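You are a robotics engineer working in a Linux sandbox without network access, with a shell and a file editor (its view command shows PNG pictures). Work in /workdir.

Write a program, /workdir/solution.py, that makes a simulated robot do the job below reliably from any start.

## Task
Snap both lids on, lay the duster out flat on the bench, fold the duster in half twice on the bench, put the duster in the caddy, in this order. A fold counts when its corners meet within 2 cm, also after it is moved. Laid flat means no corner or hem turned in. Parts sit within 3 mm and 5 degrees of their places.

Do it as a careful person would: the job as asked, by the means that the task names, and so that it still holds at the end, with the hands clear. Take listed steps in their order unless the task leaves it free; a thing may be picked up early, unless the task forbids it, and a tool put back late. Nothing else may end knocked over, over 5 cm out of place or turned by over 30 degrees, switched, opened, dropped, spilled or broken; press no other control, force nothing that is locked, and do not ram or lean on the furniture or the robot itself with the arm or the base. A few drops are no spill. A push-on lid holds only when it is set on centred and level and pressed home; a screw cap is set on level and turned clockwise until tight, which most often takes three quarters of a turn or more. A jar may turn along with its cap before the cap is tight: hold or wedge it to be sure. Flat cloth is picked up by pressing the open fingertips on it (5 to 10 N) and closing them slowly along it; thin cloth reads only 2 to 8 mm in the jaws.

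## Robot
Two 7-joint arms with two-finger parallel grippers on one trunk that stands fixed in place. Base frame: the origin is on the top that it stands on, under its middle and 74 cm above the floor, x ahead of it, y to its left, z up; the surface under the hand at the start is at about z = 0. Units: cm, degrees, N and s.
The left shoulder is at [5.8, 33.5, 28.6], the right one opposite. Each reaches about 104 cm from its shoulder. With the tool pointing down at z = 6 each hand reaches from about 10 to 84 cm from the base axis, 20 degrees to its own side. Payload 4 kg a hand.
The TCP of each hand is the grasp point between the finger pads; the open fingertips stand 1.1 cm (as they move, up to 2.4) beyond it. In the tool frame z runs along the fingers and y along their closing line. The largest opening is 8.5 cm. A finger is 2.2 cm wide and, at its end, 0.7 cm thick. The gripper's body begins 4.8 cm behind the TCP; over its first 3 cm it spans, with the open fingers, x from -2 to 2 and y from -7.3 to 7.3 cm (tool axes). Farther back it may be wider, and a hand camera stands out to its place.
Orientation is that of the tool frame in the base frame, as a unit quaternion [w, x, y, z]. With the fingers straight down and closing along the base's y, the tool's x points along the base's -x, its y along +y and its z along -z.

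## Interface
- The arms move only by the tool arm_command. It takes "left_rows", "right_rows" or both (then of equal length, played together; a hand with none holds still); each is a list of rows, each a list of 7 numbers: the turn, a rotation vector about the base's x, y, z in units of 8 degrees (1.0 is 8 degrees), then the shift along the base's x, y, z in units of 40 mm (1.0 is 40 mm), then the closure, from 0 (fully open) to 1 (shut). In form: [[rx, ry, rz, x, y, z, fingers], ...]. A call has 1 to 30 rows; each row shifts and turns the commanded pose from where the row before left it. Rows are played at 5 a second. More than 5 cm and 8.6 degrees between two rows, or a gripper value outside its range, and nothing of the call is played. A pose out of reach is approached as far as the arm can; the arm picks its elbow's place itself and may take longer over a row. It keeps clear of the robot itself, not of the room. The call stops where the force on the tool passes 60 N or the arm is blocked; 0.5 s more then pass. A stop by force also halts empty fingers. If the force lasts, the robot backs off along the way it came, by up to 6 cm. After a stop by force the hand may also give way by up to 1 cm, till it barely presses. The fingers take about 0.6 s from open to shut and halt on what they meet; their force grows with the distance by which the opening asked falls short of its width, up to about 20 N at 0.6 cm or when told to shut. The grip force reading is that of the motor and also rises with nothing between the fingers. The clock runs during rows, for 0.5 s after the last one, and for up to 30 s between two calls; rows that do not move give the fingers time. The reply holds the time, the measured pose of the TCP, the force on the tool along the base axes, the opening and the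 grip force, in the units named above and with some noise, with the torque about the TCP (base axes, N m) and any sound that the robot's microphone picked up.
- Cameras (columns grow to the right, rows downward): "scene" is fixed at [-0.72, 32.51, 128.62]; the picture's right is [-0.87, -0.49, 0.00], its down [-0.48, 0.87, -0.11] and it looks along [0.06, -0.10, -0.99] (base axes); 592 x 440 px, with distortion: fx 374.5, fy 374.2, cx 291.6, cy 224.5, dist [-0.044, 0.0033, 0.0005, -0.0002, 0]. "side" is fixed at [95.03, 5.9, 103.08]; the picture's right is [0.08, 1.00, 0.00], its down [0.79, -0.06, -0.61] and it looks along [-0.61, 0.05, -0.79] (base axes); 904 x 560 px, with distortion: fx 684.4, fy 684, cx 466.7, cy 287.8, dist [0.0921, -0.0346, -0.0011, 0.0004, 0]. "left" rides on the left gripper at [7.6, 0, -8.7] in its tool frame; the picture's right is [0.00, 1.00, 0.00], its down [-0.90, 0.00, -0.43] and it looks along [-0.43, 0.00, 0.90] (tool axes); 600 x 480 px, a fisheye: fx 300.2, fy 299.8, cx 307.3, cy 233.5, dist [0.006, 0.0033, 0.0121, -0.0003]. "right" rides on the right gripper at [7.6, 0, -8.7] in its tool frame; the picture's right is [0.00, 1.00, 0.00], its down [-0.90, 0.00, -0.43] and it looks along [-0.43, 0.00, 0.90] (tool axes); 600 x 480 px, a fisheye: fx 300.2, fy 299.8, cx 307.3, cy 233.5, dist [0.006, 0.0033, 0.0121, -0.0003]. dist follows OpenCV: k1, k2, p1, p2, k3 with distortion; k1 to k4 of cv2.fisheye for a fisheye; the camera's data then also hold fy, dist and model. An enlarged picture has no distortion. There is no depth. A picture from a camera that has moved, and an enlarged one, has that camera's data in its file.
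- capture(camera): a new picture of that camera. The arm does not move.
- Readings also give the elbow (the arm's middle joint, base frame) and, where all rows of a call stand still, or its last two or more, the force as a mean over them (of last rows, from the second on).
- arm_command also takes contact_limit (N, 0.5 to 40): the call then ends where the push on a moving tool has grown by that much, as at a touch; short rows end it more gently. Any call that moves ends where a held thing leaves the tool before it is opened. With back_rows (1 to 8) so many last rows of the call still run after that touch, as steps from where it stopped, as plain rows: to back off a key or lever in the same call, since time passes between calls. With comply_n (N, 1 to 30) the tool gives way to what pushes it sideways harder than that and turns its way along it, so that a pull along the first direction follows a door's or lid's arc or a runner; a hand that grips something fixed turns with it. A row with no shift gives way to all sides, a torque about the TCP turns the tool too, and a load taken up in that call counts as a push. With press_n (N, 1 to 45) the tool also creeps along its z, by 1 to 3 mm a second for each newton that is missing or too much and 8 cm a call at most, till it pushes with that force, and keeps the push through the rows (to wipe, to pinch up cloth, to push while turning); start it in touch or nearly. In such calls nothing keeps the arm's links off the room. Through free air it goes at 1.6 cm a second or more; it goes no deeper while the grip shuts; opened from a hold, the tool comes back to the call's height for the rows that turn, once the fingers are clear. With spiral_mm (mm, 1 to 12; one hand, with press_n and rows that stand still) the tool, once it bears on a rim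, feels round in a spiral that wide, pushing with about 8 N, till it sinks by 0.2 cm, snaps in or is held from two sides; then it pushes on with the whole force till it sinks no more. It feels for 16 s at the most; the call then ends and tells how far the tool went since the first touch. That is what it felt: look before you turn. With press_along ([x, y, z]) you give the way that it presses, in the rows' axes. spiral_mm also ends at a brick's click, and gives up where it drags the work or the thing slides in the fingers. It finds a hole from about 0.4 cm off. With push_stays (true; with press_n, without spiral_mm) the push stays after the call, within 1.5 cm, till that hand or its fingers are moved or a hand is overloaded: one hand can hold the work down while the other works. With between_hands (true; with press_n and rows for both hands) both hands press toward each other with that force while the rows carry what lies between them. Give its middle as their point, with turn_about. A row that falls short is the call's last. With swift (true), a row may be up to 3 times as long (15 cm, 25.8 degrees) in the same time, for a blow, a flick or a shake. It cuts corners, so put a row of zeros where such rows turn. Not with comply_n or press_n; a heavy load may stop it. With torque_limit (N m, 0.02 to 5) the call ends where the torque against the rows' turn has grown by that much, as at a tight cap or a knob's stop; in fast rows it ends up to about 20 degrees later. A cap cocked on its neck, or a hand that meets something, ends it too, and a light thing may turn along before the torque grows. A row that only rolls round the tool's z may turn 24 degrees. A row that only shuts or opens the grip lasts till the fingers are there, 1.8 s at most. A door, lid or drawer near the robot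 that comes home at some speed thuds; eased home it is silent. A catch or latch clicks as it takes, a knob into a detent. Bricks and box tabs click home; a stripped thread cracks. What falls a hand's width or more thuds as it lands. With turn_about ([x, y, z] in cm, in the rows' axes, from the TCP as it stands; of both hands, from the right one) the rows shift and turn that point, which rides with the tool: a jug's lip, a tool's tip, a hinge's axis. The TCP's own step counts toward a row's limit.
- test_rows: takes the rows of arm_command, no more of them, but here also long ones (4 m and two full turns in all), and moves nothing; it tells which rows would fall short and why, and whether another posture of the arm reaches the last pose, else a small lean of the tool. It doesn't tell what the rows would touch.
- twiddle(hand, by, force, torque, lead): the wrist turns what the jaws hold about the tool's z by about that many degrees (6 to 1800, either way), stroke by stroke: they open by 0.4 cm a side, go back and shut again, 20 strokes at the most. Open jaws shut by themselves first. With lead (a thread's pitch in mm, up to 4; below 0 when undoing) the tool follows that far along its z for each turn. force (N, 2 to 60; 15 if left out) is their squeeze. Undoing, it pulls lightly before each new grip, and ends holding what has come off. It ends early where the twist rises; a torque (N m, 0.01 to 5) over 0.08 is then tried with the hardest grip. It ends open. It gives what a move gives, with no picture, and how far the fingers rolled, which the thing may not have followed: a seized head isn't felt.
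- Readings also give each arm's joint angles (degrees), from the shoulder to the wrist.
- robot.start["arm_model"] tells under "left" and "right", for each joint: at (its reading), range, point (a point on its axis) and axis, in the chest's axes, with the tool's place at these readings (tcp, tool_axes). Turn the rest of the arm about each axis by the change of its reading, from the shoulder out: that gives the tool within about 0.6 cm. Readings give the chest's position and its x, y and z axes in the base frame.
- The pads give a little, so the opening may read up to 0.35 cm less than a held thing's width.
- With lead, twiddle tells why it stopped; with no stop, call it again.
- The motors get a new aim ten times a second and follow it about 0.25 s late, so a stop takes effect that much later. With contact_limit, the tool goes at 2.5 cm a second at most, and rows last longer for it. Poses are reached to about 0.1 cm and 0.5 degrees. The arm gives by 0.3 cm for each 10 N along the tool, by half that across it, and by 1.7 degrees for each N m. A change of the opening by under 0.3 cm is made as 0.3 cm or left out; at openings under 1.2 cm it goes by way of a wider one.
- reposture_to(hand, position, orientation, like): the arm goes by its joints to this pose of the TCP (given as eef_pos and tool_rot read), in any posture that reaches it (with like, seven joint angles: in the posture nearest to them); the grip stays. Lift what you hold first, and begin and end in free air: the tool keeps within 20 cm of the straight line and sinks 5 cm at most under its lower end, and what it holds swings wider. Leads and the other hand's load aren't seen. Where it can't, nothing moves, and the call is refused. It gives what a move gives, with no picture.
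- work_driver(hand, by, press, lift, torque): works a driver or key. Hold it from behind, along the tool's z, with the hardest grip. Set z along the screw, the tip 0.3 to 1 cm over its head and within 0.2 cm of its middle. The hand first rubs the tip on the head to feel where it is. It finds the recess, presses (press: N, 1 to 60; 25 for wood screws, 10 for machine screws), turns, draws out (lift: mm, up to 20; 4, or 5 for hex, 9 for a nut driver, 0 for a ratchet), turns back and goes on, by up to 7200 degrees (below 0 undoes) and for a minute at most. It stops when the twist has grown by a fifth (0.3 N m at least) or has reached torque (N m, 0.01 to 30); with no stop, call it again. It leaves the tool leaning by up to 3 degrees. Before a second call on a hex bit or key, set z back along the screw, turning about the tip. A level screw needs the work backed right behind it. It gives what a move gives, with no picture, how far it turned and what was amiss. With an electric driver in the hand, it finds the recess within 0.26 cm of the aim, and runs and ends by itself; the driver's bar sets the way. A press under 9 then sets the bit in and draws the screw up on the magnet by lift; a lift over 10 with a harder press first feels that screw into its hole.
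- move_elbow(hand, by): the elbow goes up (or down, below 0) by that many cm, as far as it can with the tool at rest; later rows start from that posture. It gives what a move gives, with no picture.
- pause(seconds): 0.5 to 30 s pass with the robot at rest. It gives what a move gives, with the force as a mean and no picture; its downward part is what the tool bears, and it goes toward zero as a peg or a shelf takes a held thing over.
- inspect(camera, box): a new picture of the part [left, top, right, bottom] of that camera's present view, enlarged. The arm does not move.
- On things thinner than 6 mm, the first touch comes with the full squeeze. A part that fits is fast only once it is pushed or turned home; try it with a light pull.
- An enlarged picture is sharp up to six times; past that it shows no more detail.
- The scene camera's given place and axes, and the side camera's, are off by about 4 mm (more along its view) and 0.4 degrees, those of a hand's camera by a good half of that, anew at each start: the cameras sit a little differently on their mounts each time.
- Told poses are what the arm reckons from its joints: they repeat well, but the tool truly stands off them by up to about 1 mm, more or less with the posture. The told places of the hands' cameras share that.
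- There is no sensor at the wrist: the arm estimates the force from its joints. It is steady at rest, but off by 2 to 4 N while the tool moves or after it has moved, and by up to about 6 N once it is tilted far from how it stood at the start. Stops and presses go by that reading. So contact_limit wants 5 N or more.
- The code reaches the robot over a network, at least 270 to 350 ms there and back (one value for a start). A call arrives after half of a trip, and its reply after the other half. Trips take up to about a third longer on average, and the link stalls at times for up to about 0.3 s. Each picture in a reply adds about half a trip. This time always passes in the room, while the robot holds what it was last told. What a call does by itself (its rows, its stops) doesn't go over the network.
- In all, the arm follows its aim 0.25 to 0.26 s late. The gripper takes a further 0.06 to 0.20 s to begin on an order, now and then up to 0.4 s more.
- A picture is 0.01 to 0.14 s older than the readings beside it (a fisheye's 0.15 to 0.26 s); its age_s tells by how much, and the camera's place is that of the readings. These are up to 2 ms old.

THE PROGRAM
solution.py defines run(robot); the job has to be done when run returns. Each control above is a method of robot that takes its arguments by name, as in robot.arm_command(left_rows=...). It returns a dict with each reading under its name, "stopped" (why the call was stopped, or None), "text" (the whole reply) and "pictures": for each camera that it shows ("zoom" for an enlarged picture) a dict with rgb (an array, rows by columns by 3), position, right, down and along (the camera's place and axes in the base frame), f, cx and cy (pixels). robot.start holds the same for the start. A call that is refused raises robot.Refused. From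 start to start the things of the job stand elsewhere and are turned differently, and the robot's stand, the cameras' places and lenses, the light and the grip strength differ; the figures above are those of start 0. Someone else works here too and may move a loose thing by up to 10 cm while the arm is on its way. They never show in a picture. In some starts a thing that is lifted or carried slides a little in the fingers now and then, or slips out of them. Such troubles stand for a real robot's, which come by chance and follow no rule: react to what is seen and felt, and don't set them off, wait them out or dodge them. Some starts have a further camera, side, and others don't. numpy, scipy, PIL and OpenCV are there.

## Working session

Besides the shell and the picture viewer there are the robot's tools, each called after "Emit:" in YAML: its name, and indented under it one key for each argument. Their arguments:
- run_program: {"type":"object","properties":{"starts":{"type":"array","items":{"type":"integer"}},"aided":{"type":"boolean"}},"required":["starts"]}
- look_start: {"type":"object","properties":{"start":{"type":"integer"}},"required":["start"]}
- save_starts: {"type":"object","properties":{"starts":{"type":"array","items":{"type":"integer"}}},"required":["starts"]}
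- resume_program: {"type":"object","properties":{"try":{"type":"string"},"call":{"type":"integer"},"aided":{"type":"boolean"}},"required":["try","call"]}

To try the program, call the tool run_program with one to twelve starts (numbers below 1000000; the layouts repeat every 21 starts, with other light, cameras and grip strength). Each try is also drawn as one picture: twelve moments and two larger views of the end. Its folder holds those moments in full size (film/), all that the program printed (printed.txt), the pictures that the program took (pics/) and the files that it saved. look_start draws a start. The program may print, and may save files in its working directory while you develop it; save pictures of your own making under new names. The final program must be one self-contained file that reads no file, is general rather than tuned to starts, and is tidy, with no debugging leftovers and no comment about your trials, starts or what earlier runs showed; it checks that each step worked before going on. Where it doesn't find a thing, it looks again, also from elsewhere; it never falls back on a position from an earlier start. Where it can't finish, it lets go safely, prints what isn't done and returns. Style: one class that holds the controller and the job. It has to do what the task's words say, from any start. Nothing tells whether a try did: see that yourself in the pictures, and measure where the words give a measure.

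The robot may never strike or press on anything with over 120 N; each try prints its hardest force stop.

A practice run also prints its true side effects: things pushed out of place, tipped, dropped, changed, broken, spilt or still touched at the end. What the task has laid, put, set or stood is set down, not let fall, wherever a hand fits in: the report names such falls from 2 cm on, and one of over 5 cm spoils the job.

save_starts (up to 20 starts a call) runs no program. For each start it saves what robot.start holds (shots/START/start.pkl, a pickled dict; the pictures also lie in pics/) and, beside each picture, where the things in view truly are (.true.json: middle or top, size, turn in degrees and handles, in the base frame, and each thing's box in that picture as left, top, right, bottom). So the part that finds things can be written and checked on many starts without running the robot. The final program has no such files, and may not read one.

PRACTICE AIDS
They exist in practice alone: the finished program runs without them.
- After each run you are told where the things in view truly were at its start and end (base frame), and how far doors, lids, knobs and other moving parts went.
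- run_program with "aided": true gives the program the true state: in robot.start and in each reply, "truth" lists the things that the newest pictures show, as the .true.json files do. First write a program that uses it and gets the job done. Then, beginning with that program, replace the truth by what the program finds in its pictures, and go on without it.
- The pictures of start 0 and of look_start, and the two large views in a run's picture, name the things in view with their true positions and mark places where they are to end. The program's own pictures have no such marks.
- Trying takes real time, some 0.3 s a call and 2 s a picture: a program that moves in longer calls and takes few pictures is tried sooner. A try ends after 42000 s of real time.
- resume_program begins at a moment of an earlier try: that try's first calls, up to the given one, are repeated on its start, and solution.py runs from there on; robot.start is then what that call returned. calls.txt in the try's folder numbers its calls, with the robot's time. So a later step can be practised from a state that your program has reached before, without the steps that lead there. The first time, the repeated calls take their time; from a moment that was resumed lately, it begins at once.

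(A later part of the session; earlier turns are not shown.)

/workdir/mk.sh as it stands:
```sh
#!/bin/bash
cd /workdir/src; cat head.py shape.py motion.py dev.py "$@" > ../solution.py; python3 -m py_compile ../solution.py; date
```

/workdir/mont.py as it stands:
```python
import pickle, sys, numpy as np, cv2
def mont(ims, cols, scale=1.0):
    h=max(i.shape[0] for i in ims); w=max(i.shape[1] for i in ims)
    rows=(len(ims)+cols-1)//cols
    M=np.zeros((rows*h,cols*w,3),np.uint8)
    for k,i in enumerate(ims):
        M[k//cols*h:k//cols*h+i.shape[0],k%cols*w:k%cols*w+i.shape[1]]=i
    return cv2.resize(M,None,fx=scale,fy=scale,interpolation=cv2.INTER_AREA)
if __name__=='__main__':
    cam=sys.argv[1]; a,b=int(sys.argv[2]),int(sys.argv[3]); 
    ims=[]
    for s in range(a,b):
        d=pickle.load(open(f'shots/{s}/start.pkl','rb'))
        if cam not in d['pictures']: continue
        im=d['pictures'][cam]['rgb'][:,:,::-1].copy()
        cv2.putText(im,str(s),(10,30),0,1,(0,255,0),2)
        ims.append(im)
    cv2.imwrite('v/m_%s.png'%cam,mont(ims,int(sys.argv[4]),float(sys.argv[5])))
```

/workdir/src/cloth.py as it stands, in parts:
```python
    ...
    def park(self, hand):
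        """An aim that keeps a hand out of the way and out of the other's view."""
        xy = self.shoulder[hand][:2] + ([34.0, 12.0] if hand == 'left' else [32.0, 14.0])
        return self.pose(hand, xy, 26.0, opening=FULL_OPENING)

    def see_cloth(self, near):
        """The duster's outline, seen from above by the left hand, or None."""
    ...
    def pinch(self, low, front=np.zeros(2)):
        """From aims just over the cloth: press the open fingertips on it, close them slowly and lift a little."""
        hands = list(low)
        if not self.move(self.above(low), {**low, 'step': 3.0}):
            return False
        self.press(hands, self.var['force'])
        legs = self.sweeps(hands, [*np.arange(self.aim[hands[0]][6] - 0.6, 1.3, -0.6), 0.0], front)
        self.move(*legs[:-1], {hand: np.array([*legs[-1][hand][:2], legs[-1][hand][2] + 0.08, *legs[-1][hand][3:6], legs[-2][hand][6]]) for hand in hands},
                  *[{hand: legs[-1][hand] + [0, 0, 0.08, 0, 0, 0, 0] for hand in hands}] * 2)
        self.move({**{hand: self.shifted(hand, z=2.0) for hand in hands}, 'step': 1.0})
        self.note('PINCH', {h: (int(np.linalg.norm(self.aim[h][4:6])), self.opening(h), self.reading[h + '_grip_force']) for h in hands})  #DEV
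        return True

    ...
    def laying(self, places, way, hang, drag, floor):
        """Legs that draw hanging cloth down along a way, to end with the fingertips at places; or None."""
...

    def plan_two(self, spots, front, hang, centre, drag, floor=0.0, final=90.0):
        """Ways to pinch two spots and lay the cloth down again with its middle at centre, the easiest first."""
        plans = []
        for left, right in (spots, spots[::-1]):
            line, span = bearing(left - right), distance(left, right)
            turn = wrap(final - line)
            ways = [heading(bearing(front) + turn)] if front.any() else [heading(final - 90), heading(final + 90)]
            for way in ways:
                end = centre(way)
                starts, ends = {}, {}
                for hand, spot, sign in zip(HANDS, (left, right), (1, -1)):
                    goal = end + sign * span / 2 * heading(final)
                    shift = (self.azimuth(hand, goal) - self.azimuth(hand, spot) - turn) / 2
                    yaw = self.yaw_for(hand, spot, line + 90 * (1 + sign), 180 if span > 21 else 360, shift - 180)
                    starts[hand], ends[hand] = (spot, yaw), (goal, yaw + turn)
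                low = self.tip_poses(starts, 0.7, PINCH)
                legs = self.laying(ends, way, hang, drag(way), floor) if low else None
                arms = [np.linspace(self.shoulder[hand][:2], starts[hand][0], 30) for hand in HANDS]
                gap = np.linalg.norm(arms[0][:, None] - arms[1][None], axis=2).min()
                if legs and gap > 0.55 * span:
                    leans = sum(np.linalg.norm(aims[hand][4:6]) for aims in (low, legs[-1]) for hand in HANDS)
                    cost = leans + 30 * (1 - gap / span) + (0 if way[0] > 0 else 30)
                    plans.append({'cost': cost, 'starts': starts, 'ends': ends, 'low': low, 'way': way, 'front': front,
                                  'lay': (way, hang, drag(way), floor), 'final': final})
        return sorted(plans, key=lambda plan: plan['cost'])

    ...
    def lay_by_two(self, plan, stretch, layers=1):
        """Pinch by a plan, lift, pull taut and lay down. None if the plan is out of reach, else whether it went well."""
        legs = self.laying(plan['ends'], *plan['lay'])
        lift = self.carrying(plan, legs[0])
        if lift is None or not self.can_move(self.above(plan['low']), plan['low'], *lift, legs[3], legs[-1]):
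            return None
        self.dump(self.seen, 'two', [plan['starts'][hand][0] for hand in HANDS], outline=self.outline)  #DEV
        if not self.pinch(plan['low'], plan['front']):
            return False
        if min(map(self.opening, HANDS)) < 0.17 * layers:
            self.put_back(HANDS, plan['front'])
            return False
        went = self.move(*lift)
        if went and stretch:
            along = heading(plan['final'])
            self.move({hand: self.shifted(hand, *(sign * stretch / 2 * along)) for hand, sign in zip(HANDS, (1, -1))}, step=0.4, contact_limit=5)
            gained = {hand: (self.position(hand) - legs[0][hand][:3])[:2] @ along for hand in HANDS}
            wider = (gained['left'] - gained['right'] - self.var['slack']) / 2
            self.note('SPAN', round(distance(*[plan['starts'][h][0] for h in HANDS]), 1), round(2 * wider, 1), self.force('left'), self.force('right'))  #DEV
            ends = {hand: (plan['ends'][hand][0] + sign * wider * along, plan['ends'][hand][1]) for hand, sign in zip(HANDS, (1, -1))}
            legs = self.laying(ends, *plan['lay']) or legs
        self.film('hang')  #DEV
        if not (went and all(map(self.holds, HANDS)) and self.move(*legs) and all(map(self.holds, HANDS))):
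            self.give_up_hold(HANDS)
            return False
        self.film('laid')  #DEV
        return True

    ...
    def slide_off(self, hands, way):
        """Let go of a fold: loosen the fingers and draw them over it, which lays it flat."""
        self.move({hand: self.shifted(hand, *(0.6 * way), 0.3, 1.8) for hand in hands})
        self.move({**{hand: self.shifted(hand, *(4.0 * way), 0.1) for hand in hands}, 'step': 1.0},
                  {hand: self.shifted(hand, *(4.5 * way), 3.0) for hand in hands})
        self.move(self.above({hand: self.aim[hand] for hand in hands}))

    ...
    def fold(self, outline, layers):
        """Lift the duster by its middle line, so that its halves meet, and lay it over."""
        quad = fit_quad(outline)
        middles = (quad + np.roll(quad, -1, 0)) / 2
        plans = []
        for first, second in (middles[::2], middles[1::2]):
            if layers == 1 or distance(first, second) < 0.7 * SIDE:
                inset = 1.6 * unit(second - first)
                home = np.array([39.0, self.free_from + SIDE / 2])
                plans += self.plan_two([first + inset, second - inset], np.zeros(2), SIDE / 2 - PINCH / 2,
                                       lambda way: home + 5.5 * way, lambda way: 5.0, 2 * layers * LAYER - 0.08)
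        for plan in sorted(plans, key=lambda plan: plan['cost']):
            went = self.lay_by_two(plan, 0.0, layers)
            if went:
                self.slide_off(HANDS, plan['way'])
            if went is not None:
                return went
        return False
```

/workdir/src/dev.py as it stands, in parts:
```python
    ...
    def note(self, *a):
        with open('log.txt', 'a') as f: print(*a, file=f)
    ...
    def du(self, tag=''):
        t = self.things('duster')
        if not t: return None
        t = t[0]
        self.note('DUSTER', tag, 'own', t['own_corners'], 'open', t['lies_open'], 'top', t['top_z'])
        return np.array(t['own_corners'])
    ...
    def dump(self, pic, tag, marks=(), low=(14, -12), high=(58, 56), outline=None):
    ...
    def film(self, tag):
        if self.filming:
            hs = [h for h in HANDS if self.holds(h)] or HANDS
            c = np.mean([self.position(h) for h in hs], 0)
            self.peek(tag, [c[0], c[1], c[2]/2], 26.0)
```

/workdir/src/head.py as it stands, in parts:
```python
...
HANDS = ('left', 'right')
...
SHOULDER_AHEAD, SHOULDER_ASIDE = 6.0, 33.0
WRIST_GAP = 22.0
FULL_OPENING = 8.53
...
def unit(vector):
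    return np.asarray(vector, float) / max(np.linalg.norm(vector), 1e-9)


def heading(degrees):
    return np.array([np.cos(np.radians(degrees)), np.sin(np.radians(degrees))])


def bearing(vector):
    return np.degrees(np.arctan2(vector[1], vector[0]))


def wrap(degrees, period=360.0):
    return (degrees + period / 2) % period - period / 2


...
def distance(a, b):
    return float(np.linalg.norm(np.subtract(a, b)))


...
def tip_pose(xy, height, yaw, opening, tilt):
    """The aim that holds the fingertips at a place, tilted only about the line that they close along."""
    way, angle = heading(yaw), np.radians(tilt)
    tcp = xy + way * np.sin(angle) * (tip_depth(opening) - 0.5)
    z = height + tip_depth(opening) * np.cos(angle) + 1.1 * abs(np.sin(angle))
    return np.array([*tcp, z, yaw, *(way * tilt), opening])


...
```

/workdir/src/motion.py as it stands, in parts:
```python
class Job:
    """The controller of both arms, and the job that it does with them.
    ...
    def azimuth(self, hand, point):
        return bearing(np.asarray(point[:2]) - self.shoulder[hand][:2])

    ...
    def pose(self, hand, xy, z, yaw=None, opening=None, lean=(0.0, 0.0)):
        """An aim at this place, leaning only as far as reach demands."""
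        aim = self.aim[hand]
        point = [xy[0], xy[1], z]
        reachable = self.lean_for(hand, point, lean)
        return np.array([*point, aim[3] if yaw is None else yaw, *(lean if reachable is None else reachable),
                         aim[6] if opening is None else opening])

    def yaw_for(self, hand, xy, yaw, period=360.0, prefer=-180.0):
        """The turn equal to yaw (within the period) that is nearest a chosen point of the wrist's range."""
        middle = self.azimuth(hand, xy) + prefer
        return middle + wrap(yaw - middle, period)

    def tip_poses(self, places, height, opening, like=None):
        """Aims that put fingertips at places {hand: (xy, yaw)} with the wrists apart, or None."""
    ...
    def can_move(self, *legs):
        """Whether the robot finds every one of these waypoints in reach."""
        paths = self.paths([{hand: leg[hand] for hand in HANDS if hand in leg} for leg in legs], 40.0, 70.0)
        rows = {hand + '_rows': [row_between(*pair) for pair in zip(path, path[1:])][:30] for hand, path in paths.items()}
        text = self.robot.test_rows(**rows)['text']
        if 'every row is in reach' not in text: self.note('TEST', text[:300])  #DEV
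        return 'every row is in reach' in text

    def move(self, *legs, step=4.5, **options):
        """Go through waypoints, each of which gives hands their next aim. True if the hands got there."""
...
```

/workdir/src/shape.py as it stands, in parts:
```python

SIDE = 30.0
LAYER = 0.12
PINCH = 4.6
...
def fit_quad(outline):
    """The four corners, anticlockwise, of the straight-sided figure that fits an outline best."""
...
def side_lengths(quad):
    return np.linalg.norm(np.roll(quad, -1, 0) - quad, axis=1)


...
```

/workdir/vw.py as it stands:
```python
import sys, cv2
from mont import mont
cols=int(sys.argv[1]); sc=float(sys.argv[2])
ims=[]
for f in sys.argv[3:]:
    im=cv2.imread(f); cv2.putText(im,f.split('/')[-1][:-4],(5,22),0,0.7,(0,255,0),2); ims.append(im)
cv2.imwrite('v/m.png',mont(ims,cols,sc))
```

View /workdir/v/m.png

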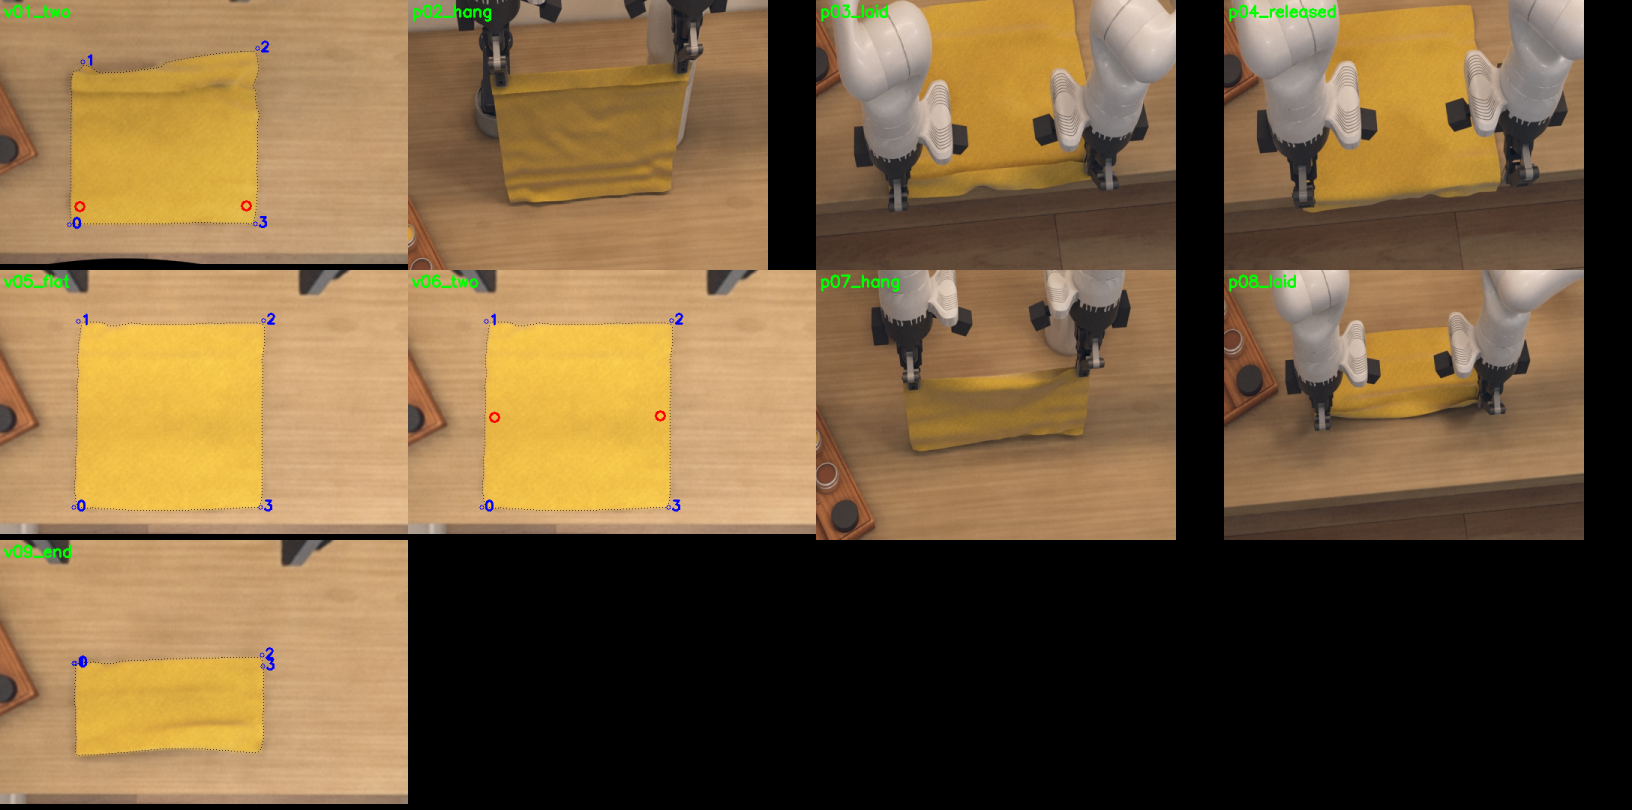

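```bash
cd /workdir && python3 - <<'E'
s=open('src/shape.py').read()
s=s.replace("SIDE = 30.0","SIDE = 31.0")
open('src/shape.py','w').write(s)
s=open('src/cloth.py').read()
s=s.replace("drag, floor=0.0, final=90.0):","drag, floor, side_by_side=True):")
s=s.replace("            turn = wrap(final - line)\n","            final = 90.0 if side_by_side else line\n            turn = wrap(final - line)\n")
s=s.replace("lambda way: 5.0, 2 * layers * LAYER - 0.08)","lambda way: 5.0, 2 * layers * LAYER - 0.08, layers == 1)")
s=s.replace("        self.film('hang')  #DEV","        self.film('hang'); self.du('hang')  #DEV")
s=s.replace("        self.film('laid')  #DEV","        self.film('laid'); self.du('laid')  #DEV")
s=s.replace("        self.note('PINCH',","        self.du('pinched'); self.note('PINCH',")
s+='''
    def stow(self, outline, front, place, way):
        """Pinch the folded duster through all layers at the edge that faces front, and lay it down at a place."""
        quad = fit_quad(outline)
        middles = (quad + np.roll(quad, -1, 0)) / 2
        index = np.argmax(middles @ front)
        front = unit(middles[index] - middles[index - 2])
        depth = distance(middles[index], middles[index - 2])
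        inside = self.var['inside']
        spot = middles[index] - (inside - PINCH / 2) * front
        turn = wrap(bearing(way) - bearing(front))
        goal = place + (depth / 2 - inside) * way
        shift = (self.azimuth('right', goal) - self.azimuth('right', spot) - turn) / 2
        yaw = self.yaw_for('right', spot, bearing(front) + 90, 180, shift - 180)
        low = self.tip_poses({'right': (spot, yaw)}, 1.0, PINCH)
        legs = self.laying({'right': (goal, yaw + turn)}, way, depth - inside + 0.5, 1.0, 0.6 + 4 * LAYER - 0.08)
        self.dump(self.seen, 'stow', [spot], outline=outline)  #DEV
        self.move({'left': self.park('left')})
        self.pinch(low, front)
        self.film('pinched')  #DEV
        self.move({'right': self.pose('right', spot - 5 * front, 16.0), 'step': 2.5}, {'right': self.pose('right', spot - 5 * front, 22.0)},
                  {'right': self.pose('right', legs[0]['right'][:2], 22.0, yaw + turn)})
        self.film('hang'); self.du('hang')  #DEV
        self.move(*legs)
        self.film('laid'); self.du('laid')  #DEV
        self.slide_off(['right'], way)
        self.film('left'); self.du('left')  #DEV
'''
s=s.replace("""                self.slide_off(HANDS, plan['way'])
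""","""                self.slide_off(HANDS, plan['way'])
                self.fold_way = plan['way']
""")
open('src/cloth.py','w').write(s)
E
cat > src/x5.py <<'E'

    def setup(self):
        self.free_from = 1.0
        self.filming = True; self.front_edge = 55.5
        self.var = dict(force=9.0, slack=0.6, tries=3, corner=1.2, hem=1.2, inside=4.0)
    def work(self):
        self.outline = outline = self.see_cloth([38, 16])
        self.note('FOLD', self.fold(outline, 2))
        self.outline = outline = self.see_cloth([38, 16])
        self.du(); self.note('SIDES', side_lengths(fit_quad(outline)).round(1))
        self.stow(outline, self.fold_way, np.array([36.5, -28.7]), heading(-62))

def run(robot):
    Job(robot).work()
E
./mk.sh cloth.py x5.py; python3 fake.py 0 runs/010_start0/v09*.pkl; cut -c1-150 /tmp/fk/log.txt | head -20; tail -4 runs/010_start0/calls.txt
```

```text
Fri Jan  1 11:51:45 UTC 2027
  . t=6.7 (0s) L [38.5, 16.0, 35.0] y-180 l0 F[0, 0, 0] w8.53 g20 R [38.0, -19.0, 26.0] y0 l0 F[0, 0, 0] w8.53 g20 
  . t=13.2 (0s) L [35.2, 16.2, 3.0] y-360 l10 F[0, 0, 0] w4.6 g20 R [47.7, 16.3, 3.0] y-180 l8 F[0, 0, 0] w4.6 g20 
  . t=14.4 (0s) L [35.2, 16.2, 2.6] y-360 l10 F[0, 0, 0] w4.6 g20 R [47.7, 16.3, 2.6] y-180 l8 F[0, 0, 0] w4.6 g20 
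  . t=15.7 (0s) L [35.2, 16.2, 2.2] y-360 l10 F[0, 0, 2] w4.6 g20 R [47.7, 16.3, 2.2] y-180 l8 F[0, 0, 3] w4.6 g20 
  . t=16.9 (0s) L [35.2, 16.2, 2.0] y-360 l10 F[0, 0, 9] w4.6 g20 R [47.7, 16.3, 2.0] y-180 l8 F[0, 0, 9] w4.6 g20 
  . t=19.4 (0s) L [35.2, 16.2, 2.3] y-360 l10 F[0, 0, 7] w0.5 g20 R [47.7, 16.3, 2.3] y-180 l8 F[0, 0, 7] w0.5 g20 
  . t=20.6 (0s) L [35.2, 16.2, 4.3] y-360 l10 F[0, 0, 0] w0.5 g20 R [47.7, 16.3, 4.3] y-180 l8 F[0, 0, 0] w0.5 g20 
DUSTER pinched own [[34.6, 0.5, 0.2], [34.5, 0.3, 0.7], [33.2, 31.7, 0.1], [35.1, 31.8, 0.1]] open 0.5 top 1.6
PINCH {'left': (10, 0.5, 20), 'right': (7, 0.5, 20)}
  . t=23.5 (0s) L [32.8, 3.8, 19.1] y-360 l8 F[0, 0, 0] w0.5 g20 R [45.4, 3.8, 19.1] y-180 l10 F[0, 0, 0] w0.5 g20 
DUSTER hang own [[34.6, 0.5, 0.2], [34.5, 0.3, 0.7], [33.2, 31.7, 0.1], [35.1, 31.8, 0.1]] open 0.5 top 1.6
  . t=27.2 (0s) L [32.7, 22.0, 2.9] y-360 l8 F[0, 0, 0] w0.5 g20 R [45.3, 22.0, 2.9] y-180 l10 F[0, 0, 0] w0.5 g20 
DUSTER laid own [[34.6, 0.5, 0.2], [34.5, 0.3, 0.7], [33.2, 31.7, 0.1], [35.1, 31.8, 0.1]] open 0.5 top 1.6
  . t=28.2 (0s) L [32.7, 22.6, 3.2] y-360 l8 F[0, 0, 0] w1.8 g20 R [45.3, 22.6, 3.2] y-180 l10 F[0, 0, 0] w1.8 g20 
  . t=30.2 (0s) L [32.7, 27.1, 6.2] y-360 l8 F[0, 0, 0] w1.8 g20 R [45.2, 27.1, 6.2] y-180 l10 F[0, 0, 0] w1.8 g20 
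  . t=31.4 (0s) L [32.7, 27.1, 13.0] y-360 l8 F[0, 0, 0] w1.8 g20 R [45.2, 27.1, 13.0] y-180 l9 F[0, 0, 0] w1.8 g20 
FOLD True
  . t=38.2 (0s) L [37.5, 17.9, 31.5] y-211 l1 F[0, 0, 0] w7.36 g20 R [38.0, -19.0, 26.0] y-180 l0 F[0, 0, 0] w8.53 g20 
  . t=40.3 (0s) L [38.5, 16.0, 35.0] y-180 l0 F[0, 0, 0] w8.53 g20 R [38.0, -19.0, 26.0] y-180 l0 F[0, 0, 0] w8.53 g20 
DUSTER  own [[34.6, 0.5, 0.2], [34.5, 0.3, 0.7], [33.2, 31.7, 0.1], [35.1, 31.8, 0.1]] open 0.5 top 1.6
118 287.2 s arm_command
119 287.5 s capture
120 289.4 s arm_command
121 289.7 s capture
```

Emit:
resume_program:
  try: "010_start0"
  call: 120
  aided: true

```text
start 0: the program crashed; ended at 294 s after 5 calls; force stops 0; side effects: none; picture: runs/011_start0/film.png
truly, at the start (base frame, cm): pot lid middle [20.3, -20.7, 3.0], turned 28.0 degrees; pot lid middle [39.1, -10.8, 3.0], turned 28.0 degrees; duster middle [29.8, 3.9, 2.4], its own corners [[34.2, 11.5, 0.1], [39.7, 2.2, 0.1], [26.8, 6.6, 5.6], [25.2, 14.1, 0.1]], 20% lying open; bench top [16.5, 35.0, 0.0], turned -90.0 degrees; caddy top [36.5, -28.7, 0.6], turned -152.0 degrees; yellow plug middle [35.8, 75.5, 2.1], turned 90.0 degrees; yellow lead middle [45.3, 79.3, 1.7]; caddy middle [34.8, -25.5, 2.3], turned 28.0 degrees; yellow plug middle [35.8, 83.0, 2.1], turned 90.0 degrees; red plug middle [35.8, 87.5, 2.1], turned 90.0 degrees; red lead middle [45.3, 91.2, 1.7]; red plug middle [35.8, 95.0, 2.1], turned 90.0 degrees
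truly, at the end (base frame, cm): pot lid middle [20.3, -20.7, 3.0], turned 28.0 degrees; pot lid middle [39.1, -10.8, 3.0], turned 28.0 degrees; duster middle [41.4, 16.0, 0.3], its own corners [[34.6, 0.5, 0.2], [34.5, 0.3, 0.7], [33.2, 31.7, 0.1], [35.1, 31.8, 0.1]], 50% lying open; bench top [16.5, 35.0, 0.0], turned -90.0 degrees; caddy top [36.5, -28.7, 0.6], turned -152.0 degrees; caddy middle [34.8, -25.5, 2.3], turned 28.0 degrees
Traceback (most recent call last):
  File "solution.py", line 812, in run
    Job(robot).work()
    ~~~~~~~~~~~~~~~^^
  File "solution.py", line 809, in work
    self.stow(outline, self.fold_way, np.array([36.5, -28.7]), heading(-62))
                       ^^^^^^^^^^^^^
AttributeError: 'Job' object has no attribute 'fold_way'
```

```bash
cd /workdir; cut -c1-420 runs/011_start0/log.txt
```

```text
  . t=291.0 (0s) L [38.5, 16.1, 35.0] y-180 l0 F[0, 0, -2] w8.53 g0.1 R [38.0, -19.0, 26.0] y-90 l0 F[-1, -1, 0] w8.53 g0.0 
TEST left hand would fall short: row 9 (row 9: the arm would meet the other arm; short by 3.3 cm and 2.0 degrees; another posture of the arm reaches the last pose)
FOLD False
  . t=293.8 (3s) L [38.5, 16.1, 35.0] y-180 l0 F[0, 0, -2] w8.53 g0.1 R [38.0, -19.0, 26.0] y-90 l0 F[-1, -1, 0] w8.53 g0.2 
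DUSTER  own [[34.6, 0.5, 0.2], [34.5, 0.3, 0.7], [33.2, 31.7, 0.1], [35.1, 31.8, 0.1]] open 0.5 top 1.6
SIDES [31.5 15.  31.2 15.4]
```

```bash
cd /workdir && cat > src/x6.py <<'E'

    def setup(self):
        self.free_from = 1.0
    def work(self):
        self.move({'left': self.pose('left', [40, 45], 26.0, -180), 'right': self.pose('right', [38, -19], 26.0, -180)})
        note = self.note
        for centre in ((40, 14), (42, 4), (44, 24)):
          for line in (90, 60, 30, 0, 120, 150, 180):
            out = []
            for lean in (4, 8, 12, 16, 20, 26):
                poses = {}
                for hand, sign in zip(HANDS, (1, -1)):
                    xy = np.array(centre) + sign * 6.2 * heading(line)
                    yaw = self.yaw_for(hand, xy, line + 90 * (1 + sign), 360)
                    poses[hand] = tip_pose(xy, 0.5, yaw, PINCH, -lean)
                over = {h: a + [0, 0, 10, 0, 0, 0, 0] for h, a in poses.items()}
                wide = {h: a + [*(s * 8 * heading(line)), 12, 0, 0, 0, 0] for (h, a), s in zip(poses.items(), (1, -1))}
                texts = []
                self.note = lambda *a: texts.append(a[-1])
                ok = self.can_move(wide, over, poses)
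                self.note = note
                if ok: out.append(f'{lean}:ok'); break
                t = texts[0]
                out.append(f"{lean}:{t[0]}{t[t.index('('):][:46].replace('the arm would meet the other arm', 'X')}")
            note(centre, line, [int(poses[h][3] - self.azimuth(h, poses[h][:2])) for h in HANDS], ' '.join(out[-2:]))

def run(robot):
    Job(robot).work()
E
./mk.sh cloth.py x6.py; python3 fake.py 0 runs/010_start0/v09*.pkl; head -3 /tmp/fk/log.txt
```

```text
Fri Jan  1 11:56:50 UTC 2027
  . t=5.2 (0s) L [40.0, 45.0, 26.0] y-180 l0 F[0, 0, 0] w8.53 g20 R [38.0, -19.0, 26.0] y-180 l0 F[0, 0, 0] w8.53 g20 
(40, 14) 90 [-69, -320] 4:ok
(40, 14) 60 [-99, -353] 4:ok
```

Emit:
resume_program:
  try: "010_start0"
  call: 120

```text
start 0: the program ran to its end; ended at 302 s after 27 calls; force stops 0; side effects: none; picture: runs/012_start0/film.png
truly, at the start (base frame, cm): pot lid middle [20.3, -20.7, 3.0], turned 28.0 degrees; pot lid middle [39.1, -10.8, 3.0], turned 28.0 degrees; duster middle [29.8, 3.9, 2.4], its own corners [[34.2, 11.5, 0.1], [39.7, 2.2, 0.1], [26.8, 6.6, 5.6], [25.2, 14.1, 0.1]], 20% lying open; bench top [16.5, 35.0, 0.0], turned -90.0 degrees; caddy top [36.5, -28.7, 0.6], turned -152.0 degrees; yellow plug middle [35.8, 75.5, 2.1], turned 90.0 degrees; yellow lead middle [45.3, 79.3, 1.7]; caddy middle [34.8, -25.5, 2.3], turned 28.0 degrees; yellow plug middle [35.8, 83.0, 2.1], turned 90.0 degrees; red plug middle [35.8, 87.5, 2.1], turned 90.0 degrees; red lead middle [45.3, 91.2, 1.7]; red plug middle [35.8, 95.0, 2.1], turned 90.0 degrees
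truly, at the end (base frame, cm): pot lid middle [20.3, -20.7, 3.0], turned 28.0 degrees; pot lid middle [39.1, -10.8, 3.0], turned 28.0 degrees; duster middle [41.4, 16.0, 0.3], its own corners [[34.6, 0.5, 0.2], [34.5, 0.3, 0.7], [33.2, 31.7, 0.1], [35.1, 31.8, 0.1]], 50% lying open; bench top [16.5, 35.0, 0.0], turned -90.0 degrees; caddy top [36.5, -28.7, 0.6], turned -152.0 degrees; caddy middle [34.8, -25.5, 2.3], turned 28.0 degrees; yellow plug middle [35.8, 75.5, 2.1], turned 90.0 degrees; yellow lead middle [45.3, 79.3, 1.7]
```

```bash
cd /workdir; cut -c1-220 runs/012_start0/log.txt
```

```text
  . t=293.1 (0s) L [40.0, 45.0, 26.1] y-180 l0 F[2, -2, -2] w8.53 g0.1 R [38.0, -19.0, 26.0] y-180 l0 F[1, 0, -1] w8.53 g0.0 
(40, 14) 90 [-69, -320] 4:ok
(40, 14) 60 [-99, -353] 4:ok
(40, 14) 30 [-128, -26] 4:ok
(40, 14) 0 [-154, -59] 4:ok
(40, 14) 120 [-36, -288] 4:ok
(40, 14) 150 [0, -257] 4:ok
(40, 14) 180 [-325, -229] 4:ok
(42, 4) 90 [-57, -310] 4:ok
(42, 4) 60 [-88, -343] 4:ok
(42, 4) 30 [-118, -17] 4:ok
(42, 4) 0 [-145, -51] 4:ok
(42, 4) 120 [-24, -278] 4:ok
(42, 4) 150 [-349, -249] 4:ok
(42, 4) 180 [-315, -221] 4:ok
(44, 24) 90 [-85, -323] 4:ok
(44, 24) 60 [-115, -355] 4:ok
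(44, 24) 30 [-142, -28] 4:ok
(44, 24) 0 [-168, -60] 4:ok
(44, 24) 120 [-54, -291] 4:ok
(44, 24) 150 [-19, -261] 4:ok
(44, 24) 180 [-343, -231] 20:l(row 3: joint 4 at its end (1 is at the should 26:l(row 3: joint 4 at its end (1 is at the should
```

```bash
cd /workdir && python3 - <<'E'
s=open('src/head.py').read()
s=s.replace("WRIST_GAP = 22.0","WRIST_GAP = 18.0")
open('src/head.py','w').write(s)
s=open('src/cloth.py').read()
s=s.replace("if legs and gap > 0.55 * span:","if legs and gap > 0.3 * span:")
s=s.replace("lambda way: home + 5.5 * way, lambda way: 5.0,","lambda way: home + 7.0 * way, lambda way: 3.0,")
s=s.replace("(0 if way[0] > 0 else 30)","(30 if way[0] < -0.5 else 0)")
s=s.replace("        self.dump(self.seen, 'two',","        self.note('PLAN', round(plan['cost']), plan['way'].round(1))  #DEV\n        self.dump(self.seen, 'two',")
open('src/cloth.py','w').write(s)
E
./mk.sh cloth.py x5.py; python3 fake.py 0 runs/010_start0/v09*.pkl; cut -c1-150 /tmp/fk/log.txt | grep -v DUSTER | sed -n '2,4p;9,11p;17,40p'
```

```text
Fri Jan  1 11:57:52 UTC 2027
PLAN 31 [-0.  1.]
  . t=12.9 (0s) L [35.3, 16.2, 3.0] y-360 l6 F[0, 0, 0] w4.6 g20 R [47.6, 16.3, 3.0] y-180 l6 F[0, 0, 0] w4.6 g20 
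  . t=14.2 (0s) L [35.3, 16.2, 2.6] y-360 l6 F[0, 0, 0] w4.6 g20 R [47.6, 16.3, 2.6] y-180 l6 F[0, 0, 0] w4.6 g20 
PINCH {'left': (5, 0.5, 20), 'right': (5, 0.5, 20)}
  . t=23.2 (0s) L [32.9, 7.3, 19.1] y-360 l6 F[0, 0, 0] w0.5 g20 R [45.2, 7.3, 19.1] y-180 l6 F[0, 0, 0] w0.5 g20 
  . t=26.7 (0s) L [32.8, 23.5, 2.9] y-360 l6 F[0, 0, 0] w0.5 g20 R [45.1, 23.5, 2.9] y-180 l6 F[0, 0, 0] w0.5 g20 
  . t=40.2 (0s) L [38.5, 16.0, 35.0] y-180 l0 F[0, 0, 0] w8.53 g20 R [38.0, -19.0, 26.0] y-180 l0 F[0, 0, 0] w8.53 g20 
SIDES [31.6 15.  31.3 15.3]
  . t=42.5 (0s) L [40.0, 45.0, 26.0] y-180 l0 F[0, 0, 0] w8.53 g20 
  . t=48.8 (0s) R [40.9, 30.2, 3.2] y2 l2 F[0, 0, 0] w4.6 g20 
  . t=50.0 (0s) R [40.9, 30.2, 2.8] y2 l2 F[0, 0, 0] w4.6 g20 
  . t=51.2 (0s) R [40.9, 30.2, 2.4] y2 l2 F[0, 0, 0] w4.6 g20 
  . t=52.5 (0s) R [40.9, 30.2, 2.0] y2 l2 F[0, 0, 9] w4.6 g20 
  . t=55.0 (0s) R [41.0, 27.9, 2.3] y2 l2 F[0, 0, 7] w0.5 g20 
  . t=56.2 (0s) R [41.0, 27.9, 4.3] y2 l2 F[0, 0, 0] w0.5 g20 
PINCH {'right': (1, 0.5, 20)}
  . t=62.3 (0s) R [28.4, -13.5, 22.0] y-152 l0 F[0, 0, 0] w0.5 g20 
  . t=68.2 (0s) R [42.0, -39.0, 3.4] y-152 l0 F[0, 0, 0] w0.5 g20 
  . t=69.2 (0s) R [42.3, -39.6, 3.7] y-152 l0 F[0, 0, 0] w1.8 g20 
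  . t=71.2 (0s) R [44.4, -43.5, 6.7] y-152 l0 F[0, 0, 0] w1.8 g20 
  . t=72.5 (0s) R [44.4, -43.5, 13.0] y-152 l0 F[0, 0, 0] w1.8 g20 
```

Emit:
resume_program:
  try: "010_start0"
  call: 120
  aided: true

```text
start 0: the program ran to its end; ended at 372 s after 41 calls; force stops 0; side effects: none; picture: runs/013_start0/film.png
truly, at the start (base frame, cm): pot lid middle [20.3, -20.7, 3.0], turned 28.0 degrees; pot lid middle [39.1, -10.8, 3.0], turned 28.0 degrees; duster middle [29.8, 3.9, 2.4], its own corners [[34.2, 11.5, 0.1], [39.7, 2.2, 0.1], [26.8, 6.6, 5.6], [25.2, 14.1, 0.1]], 20% lying open; bench top [16.5, 35.0, 0.0], turned -90.0 degrees; caddy top [36.5, -28.7, 0.6], turned -152.0 degrees; yellow plug middle [35.8, 75.5, 2.1], turned 90.0 degrees; yellow lead middle [45.3, 79.3, 1.7]; caddy middle [34.8, -25.5, 2.3], turned 28.0 degrees; yellow plug middle [35.8, 83.0, 2.1], turned 90.0 degrees; red plug middle [35.8, 87.5, 2.1], turned 90.0 degrees; red lead middle [45.3, 91.2, 1.7]; red plug middle [35.8, 95.0, 2.1], turned 90.0 degrees
truly, at the end (base frame, cm): pot lid middle [20.3, -20.7, 3.0], turned 28.0 degrees; pot lid middle [39.1, -10.8, 3.0], turned 28.0 degrees; duster middle [38.3, -31.6, 1.4], its own corners [[28.0, -28.8, 0.7], [28.5, -31.3, 0.7], [27.4, -30.8, 0.7], [30.1, -26.8, 1.0]], 25% lying open; bench top [16.5, 35.0, 0.0], turned -90.0 degrees; caddy top [36.5, -28.7, 0.6], turned -152.0 degrees; caddy middle [34.8, -25.5, 2.3], turned 28.0 degrees; yellow plug middle [35.8, 75.5, 2.1], turned 90.0 degrees; yellow lead middle [45.3, 79.3, 1.7]
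```

```bash
cd /workdir; python3 vw.py 4 0.75 $(ls runs/013_start0/[pv]*.png | sort -t/ -k3.2); cut -c1-170 runs/013_start0/log.txt
```

```text
  . t=291.0 (0s) L [38.5, 16.1, 35.0] y-180 l0 F[0, 0, -2] w8.53 g0.1 R [38.0, -19.0, 26.0] y-90 l0 F[-1, -1, 0] w8.53 g0.0 
TEST left hand would fall short: row 8, 9 (row 8: the arm would meet the other arm; short by 0.4 cm and 0.0 degrees; another posture of the arm reaches the last pose)
PLAN 31 [ 0. -1.]
  . t=299.6 (9s) L [35.3, 16.3, 2.9] y-360 l6 F[1, 0, -1] w4.64 g0.2 R [47.7, 16.2, 2.9] y-180 l6 F[0, -2, 0] w4.61 g0.0 
  . t=300.8 (12s) L [35.3, 16.3, 2.6] y-360 l6 F[1, 0, -1] w4.64 g0.0 R [47.7, 16.2, 2.5] y-180 l6 F[-1, -1, 0] w4.61 g0.0 
  . t=302.1 (17s) L [35.3, 16.2, 2.5] y-360 l6 F[0, 0, 6] w4.68 g1.1 R [47.7, 16.3, 2.4] y-180 l6 F[-2, -1, 3] w4.61 g1.2 
  . t=303.8 (26s) L [35.4, 16.2, 2.6] y-360 l6 F[0, 0, 13] w4.07 g4.5 R [47.7, 16.3, 2.4] y-180 l6 F[-2, -1, 5] w4.64 g0.7 
  . t=305.0 (34s) L [35.4, 16.2, 2.5] y-360 l6 F[2, 0, 6] w4.39 g1.6 R [47.7, 16.3, 2.4] y-180 l6 F[-2, -1, 6] w4.64 g1.0 
  . t=306.2 (41s) L [35.4, 16.2, 2.5] y-360 l6 F[2, 0, 6] w4.39 g1.1 R [47.7, 16.3, 2.4] y-180 l6 F[-2, -1, 7] w4.64 g1.4 OFF0.6 
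  . t=310.0 (63s) L [35.4, 16.3, 2.9] y-360 l6 F[1, 1, 7] w0.86 g19.4 R [47.8, 16.4, 2.7] y-180 l6 F[-1, 2, 6] w0.94 g19.4 OFF0.6 
  . t=311.2 (71s) L [35.3, 16.3, 4.5] y-360 l6 F[0, 0, -1] w0.47 g13.0 R [47.7, 16.2, 4.0] y-180 l6 F[-2, 0, -2] w0.72 g16.2 
DUSTER pinched own [[34.0, 2.4, 0.3], [34.2, 2.4, 0.8], [32.8, 28.5, 0.1], [34.8, 29.0, 0.1]] open 0.43 top 4.0
PINCH {'left': (5, 0.47, 13.0), 'right': (5, 0.72, 16.2)}
  . t=314.0 (85s) L [32.4, 25.8, 19.2] y-360 l18 F[1, -1, -1] w0.47 g13.8 R [44.8, 25.7, 19.1] y-180 l6 F[0, 0, -2] w0.72 g16.3 
DUSTER hang own [[31.5, 24.6, 2.8], [31.2, 23.4, 3.7], [31.7, 26.8, 3.2], [33.0, 27.1, 2.7]] open 0.09 top 18.7
  . t=320.1 (119s) L [32.9, 9.6, 3.0] y-360 l6 F[3, -1, 5] w0.47 g13.2 R [45.2, 9.6, 3.0] y-180 l6 F[-2, -1, 5] w0.76 g17.8 
DUSTER laid own [[30.8, 21.8, 0.1], [30.6, 20.1, 0.1], [30.6, 22.0, 0.3], [32.4, 22.4, 0.3]] open 0.24 top 2.9
  . t=322.1 (132s) L [32.8, 9.0, 3.2] y-360 l6 F[1, -2, 1] w1.8 g0.1 R [45.3, 8.9, 3.1] y-180 l6 F[0, 2, 0] w1.8 g0.1 
  . t=324.2 (140s) L [32.9, 4.5, 6.2] y-360 l6 F[1, 0, -2] w1.8 g0.0 R [45.3, 4.4, 6.2] y-180 l6 F[-1, 1, -1] w1.76 g0.1 
  . t=327.1 (142s) L [32.9, 4.5, 10.3] y-360 l6 F[1, -2, -1] w1.8 g0.0 OFF2.7 R [45.3, 4.4, 13.0] y-180 l6 F[-1, 1, -1] w1.76 g0.1 left hand out of reach, approached as f
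FOLD True
  . t=334.7 (147s) L [38.3, 15.9, 35.0] y-180 l0 F[2, -1, -2] w8.53 g0.0 R [38.0, -18.9, 25.9] y-180 l0 F[-1, -1, -1] w8.53 g0.0 
  . t=335.9 (148s) L [38.3, 15.9, 35.0] y-180 l0 F[2, -1, -2] w8.53 g0.1 R [38.0, -18.9, 25.9] y-180 l0 F[-1, -1, -1] w8.53 g0.1 
DUSTER  own [[32.2, 19.6, 0.1], [31.9, 18.0, 0.1], [31.0, 18.9, 0.3], [34.0, 20.0, 0.2]] open 0.27 top 2.7
SIDES [15.4 15.2 16.7 17.4]
  . t=339.4 (151s) L [39.9, 44.8, 26.0] y-180 l0 F[0, -1, -2] w8.53 g0.0 
  . t=342.5 (154s) R [38.0, 5.0, 3.0] y-186 l0 F[-1, 0, -1] w4.61 g0.0 
  . t=343.8 (158s) R [37.9, 5.0, 2.7] y-186 l0 F[-1, 0, -2] w4.61 g0.1 
  . t=345.0 (161s) R [38.0, 5.1, 2.5] y-186 l0 F[-1, -1, 2] w4.64 g0.2 
  . t=346.3 (165s) R [38.0, 5.2, 2.4] y-186 l0 F[-1, -1, 4] w4.68 g1.0 
  . t=347.5 (169s) R [38.0, 5.1, 2.4] y-186 l0 F[-1, -1, 5] w4.68 g0.5 
  . t=348.7 (173s) R [38.0, 5.2, 2.3] y-186 l0 F[-1, 0, 6] w4.72 g1.4 
  . t=356.1 (209s) R [38.3, 7.3, 2.7] y-186 l0 F[0, -3, 7] w0.76 g5.2 
  . t=357.8 (219s) R [38.2, 7.3, 4.3] y-186 l0 F[-1, 0, -1] w0.36 g20.2 
DUSTER pinched own [[31.6, 19.3, 0.1], [31.2, 17.6, 0.1], [30.5, 18.6, 0.4], [33.3, 19.8, 0.2]] open 0.23 top 4.2
PINCH {'right': (0, 0.36, 20.2)}
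  . t=361.9 (242s) R [31.9, -20.2, 21.9] y-152 l0 F[-1, 1, -2] w0.36 g19.8 
DUSTER hang own [[25.5, -23.2, 5.8], [25.5, -23.2, 6.5], [24.3, -20.4, 8.0], [28.6, -21.4, 5.6]] open 0.08 top 21.5
  . t=365.8 (263s) R [38.4, -32.2, 3.8] y-152 l0 F[-3, 2, 16] w0.36 g19.6 
DUSTER laid own [[26.5, -26.6, 0.7], [27.1, -29.1, 0.7], [25.8, -28.6, 0.7], [28.5, -24.2, 0.9]] open 0.23 top 4.0
  . t=367.9 (276s) R [38.6, -32.8, 3.6] y-152 l0 F[-2, 0, -1] w1.76 g0.1 
  . t=370.0 (289s) R [40.8, -36.8, 6.7] y-152 l0 F[0, -1, -2] w1.76 g0.1 
  . t=371.2 (290s) R [40.7, -36.8, 12.9] y-152 l0 F[-2, -1, -3] w1.76 g0.1 
DUSTER left own [[28.0, -28.8, 0.7], [28.5, -31.3, 0.7], [27.4, -30.8, 0.7], [30.1, -26.8, 1.0]] open 0.25 top 4.3
```

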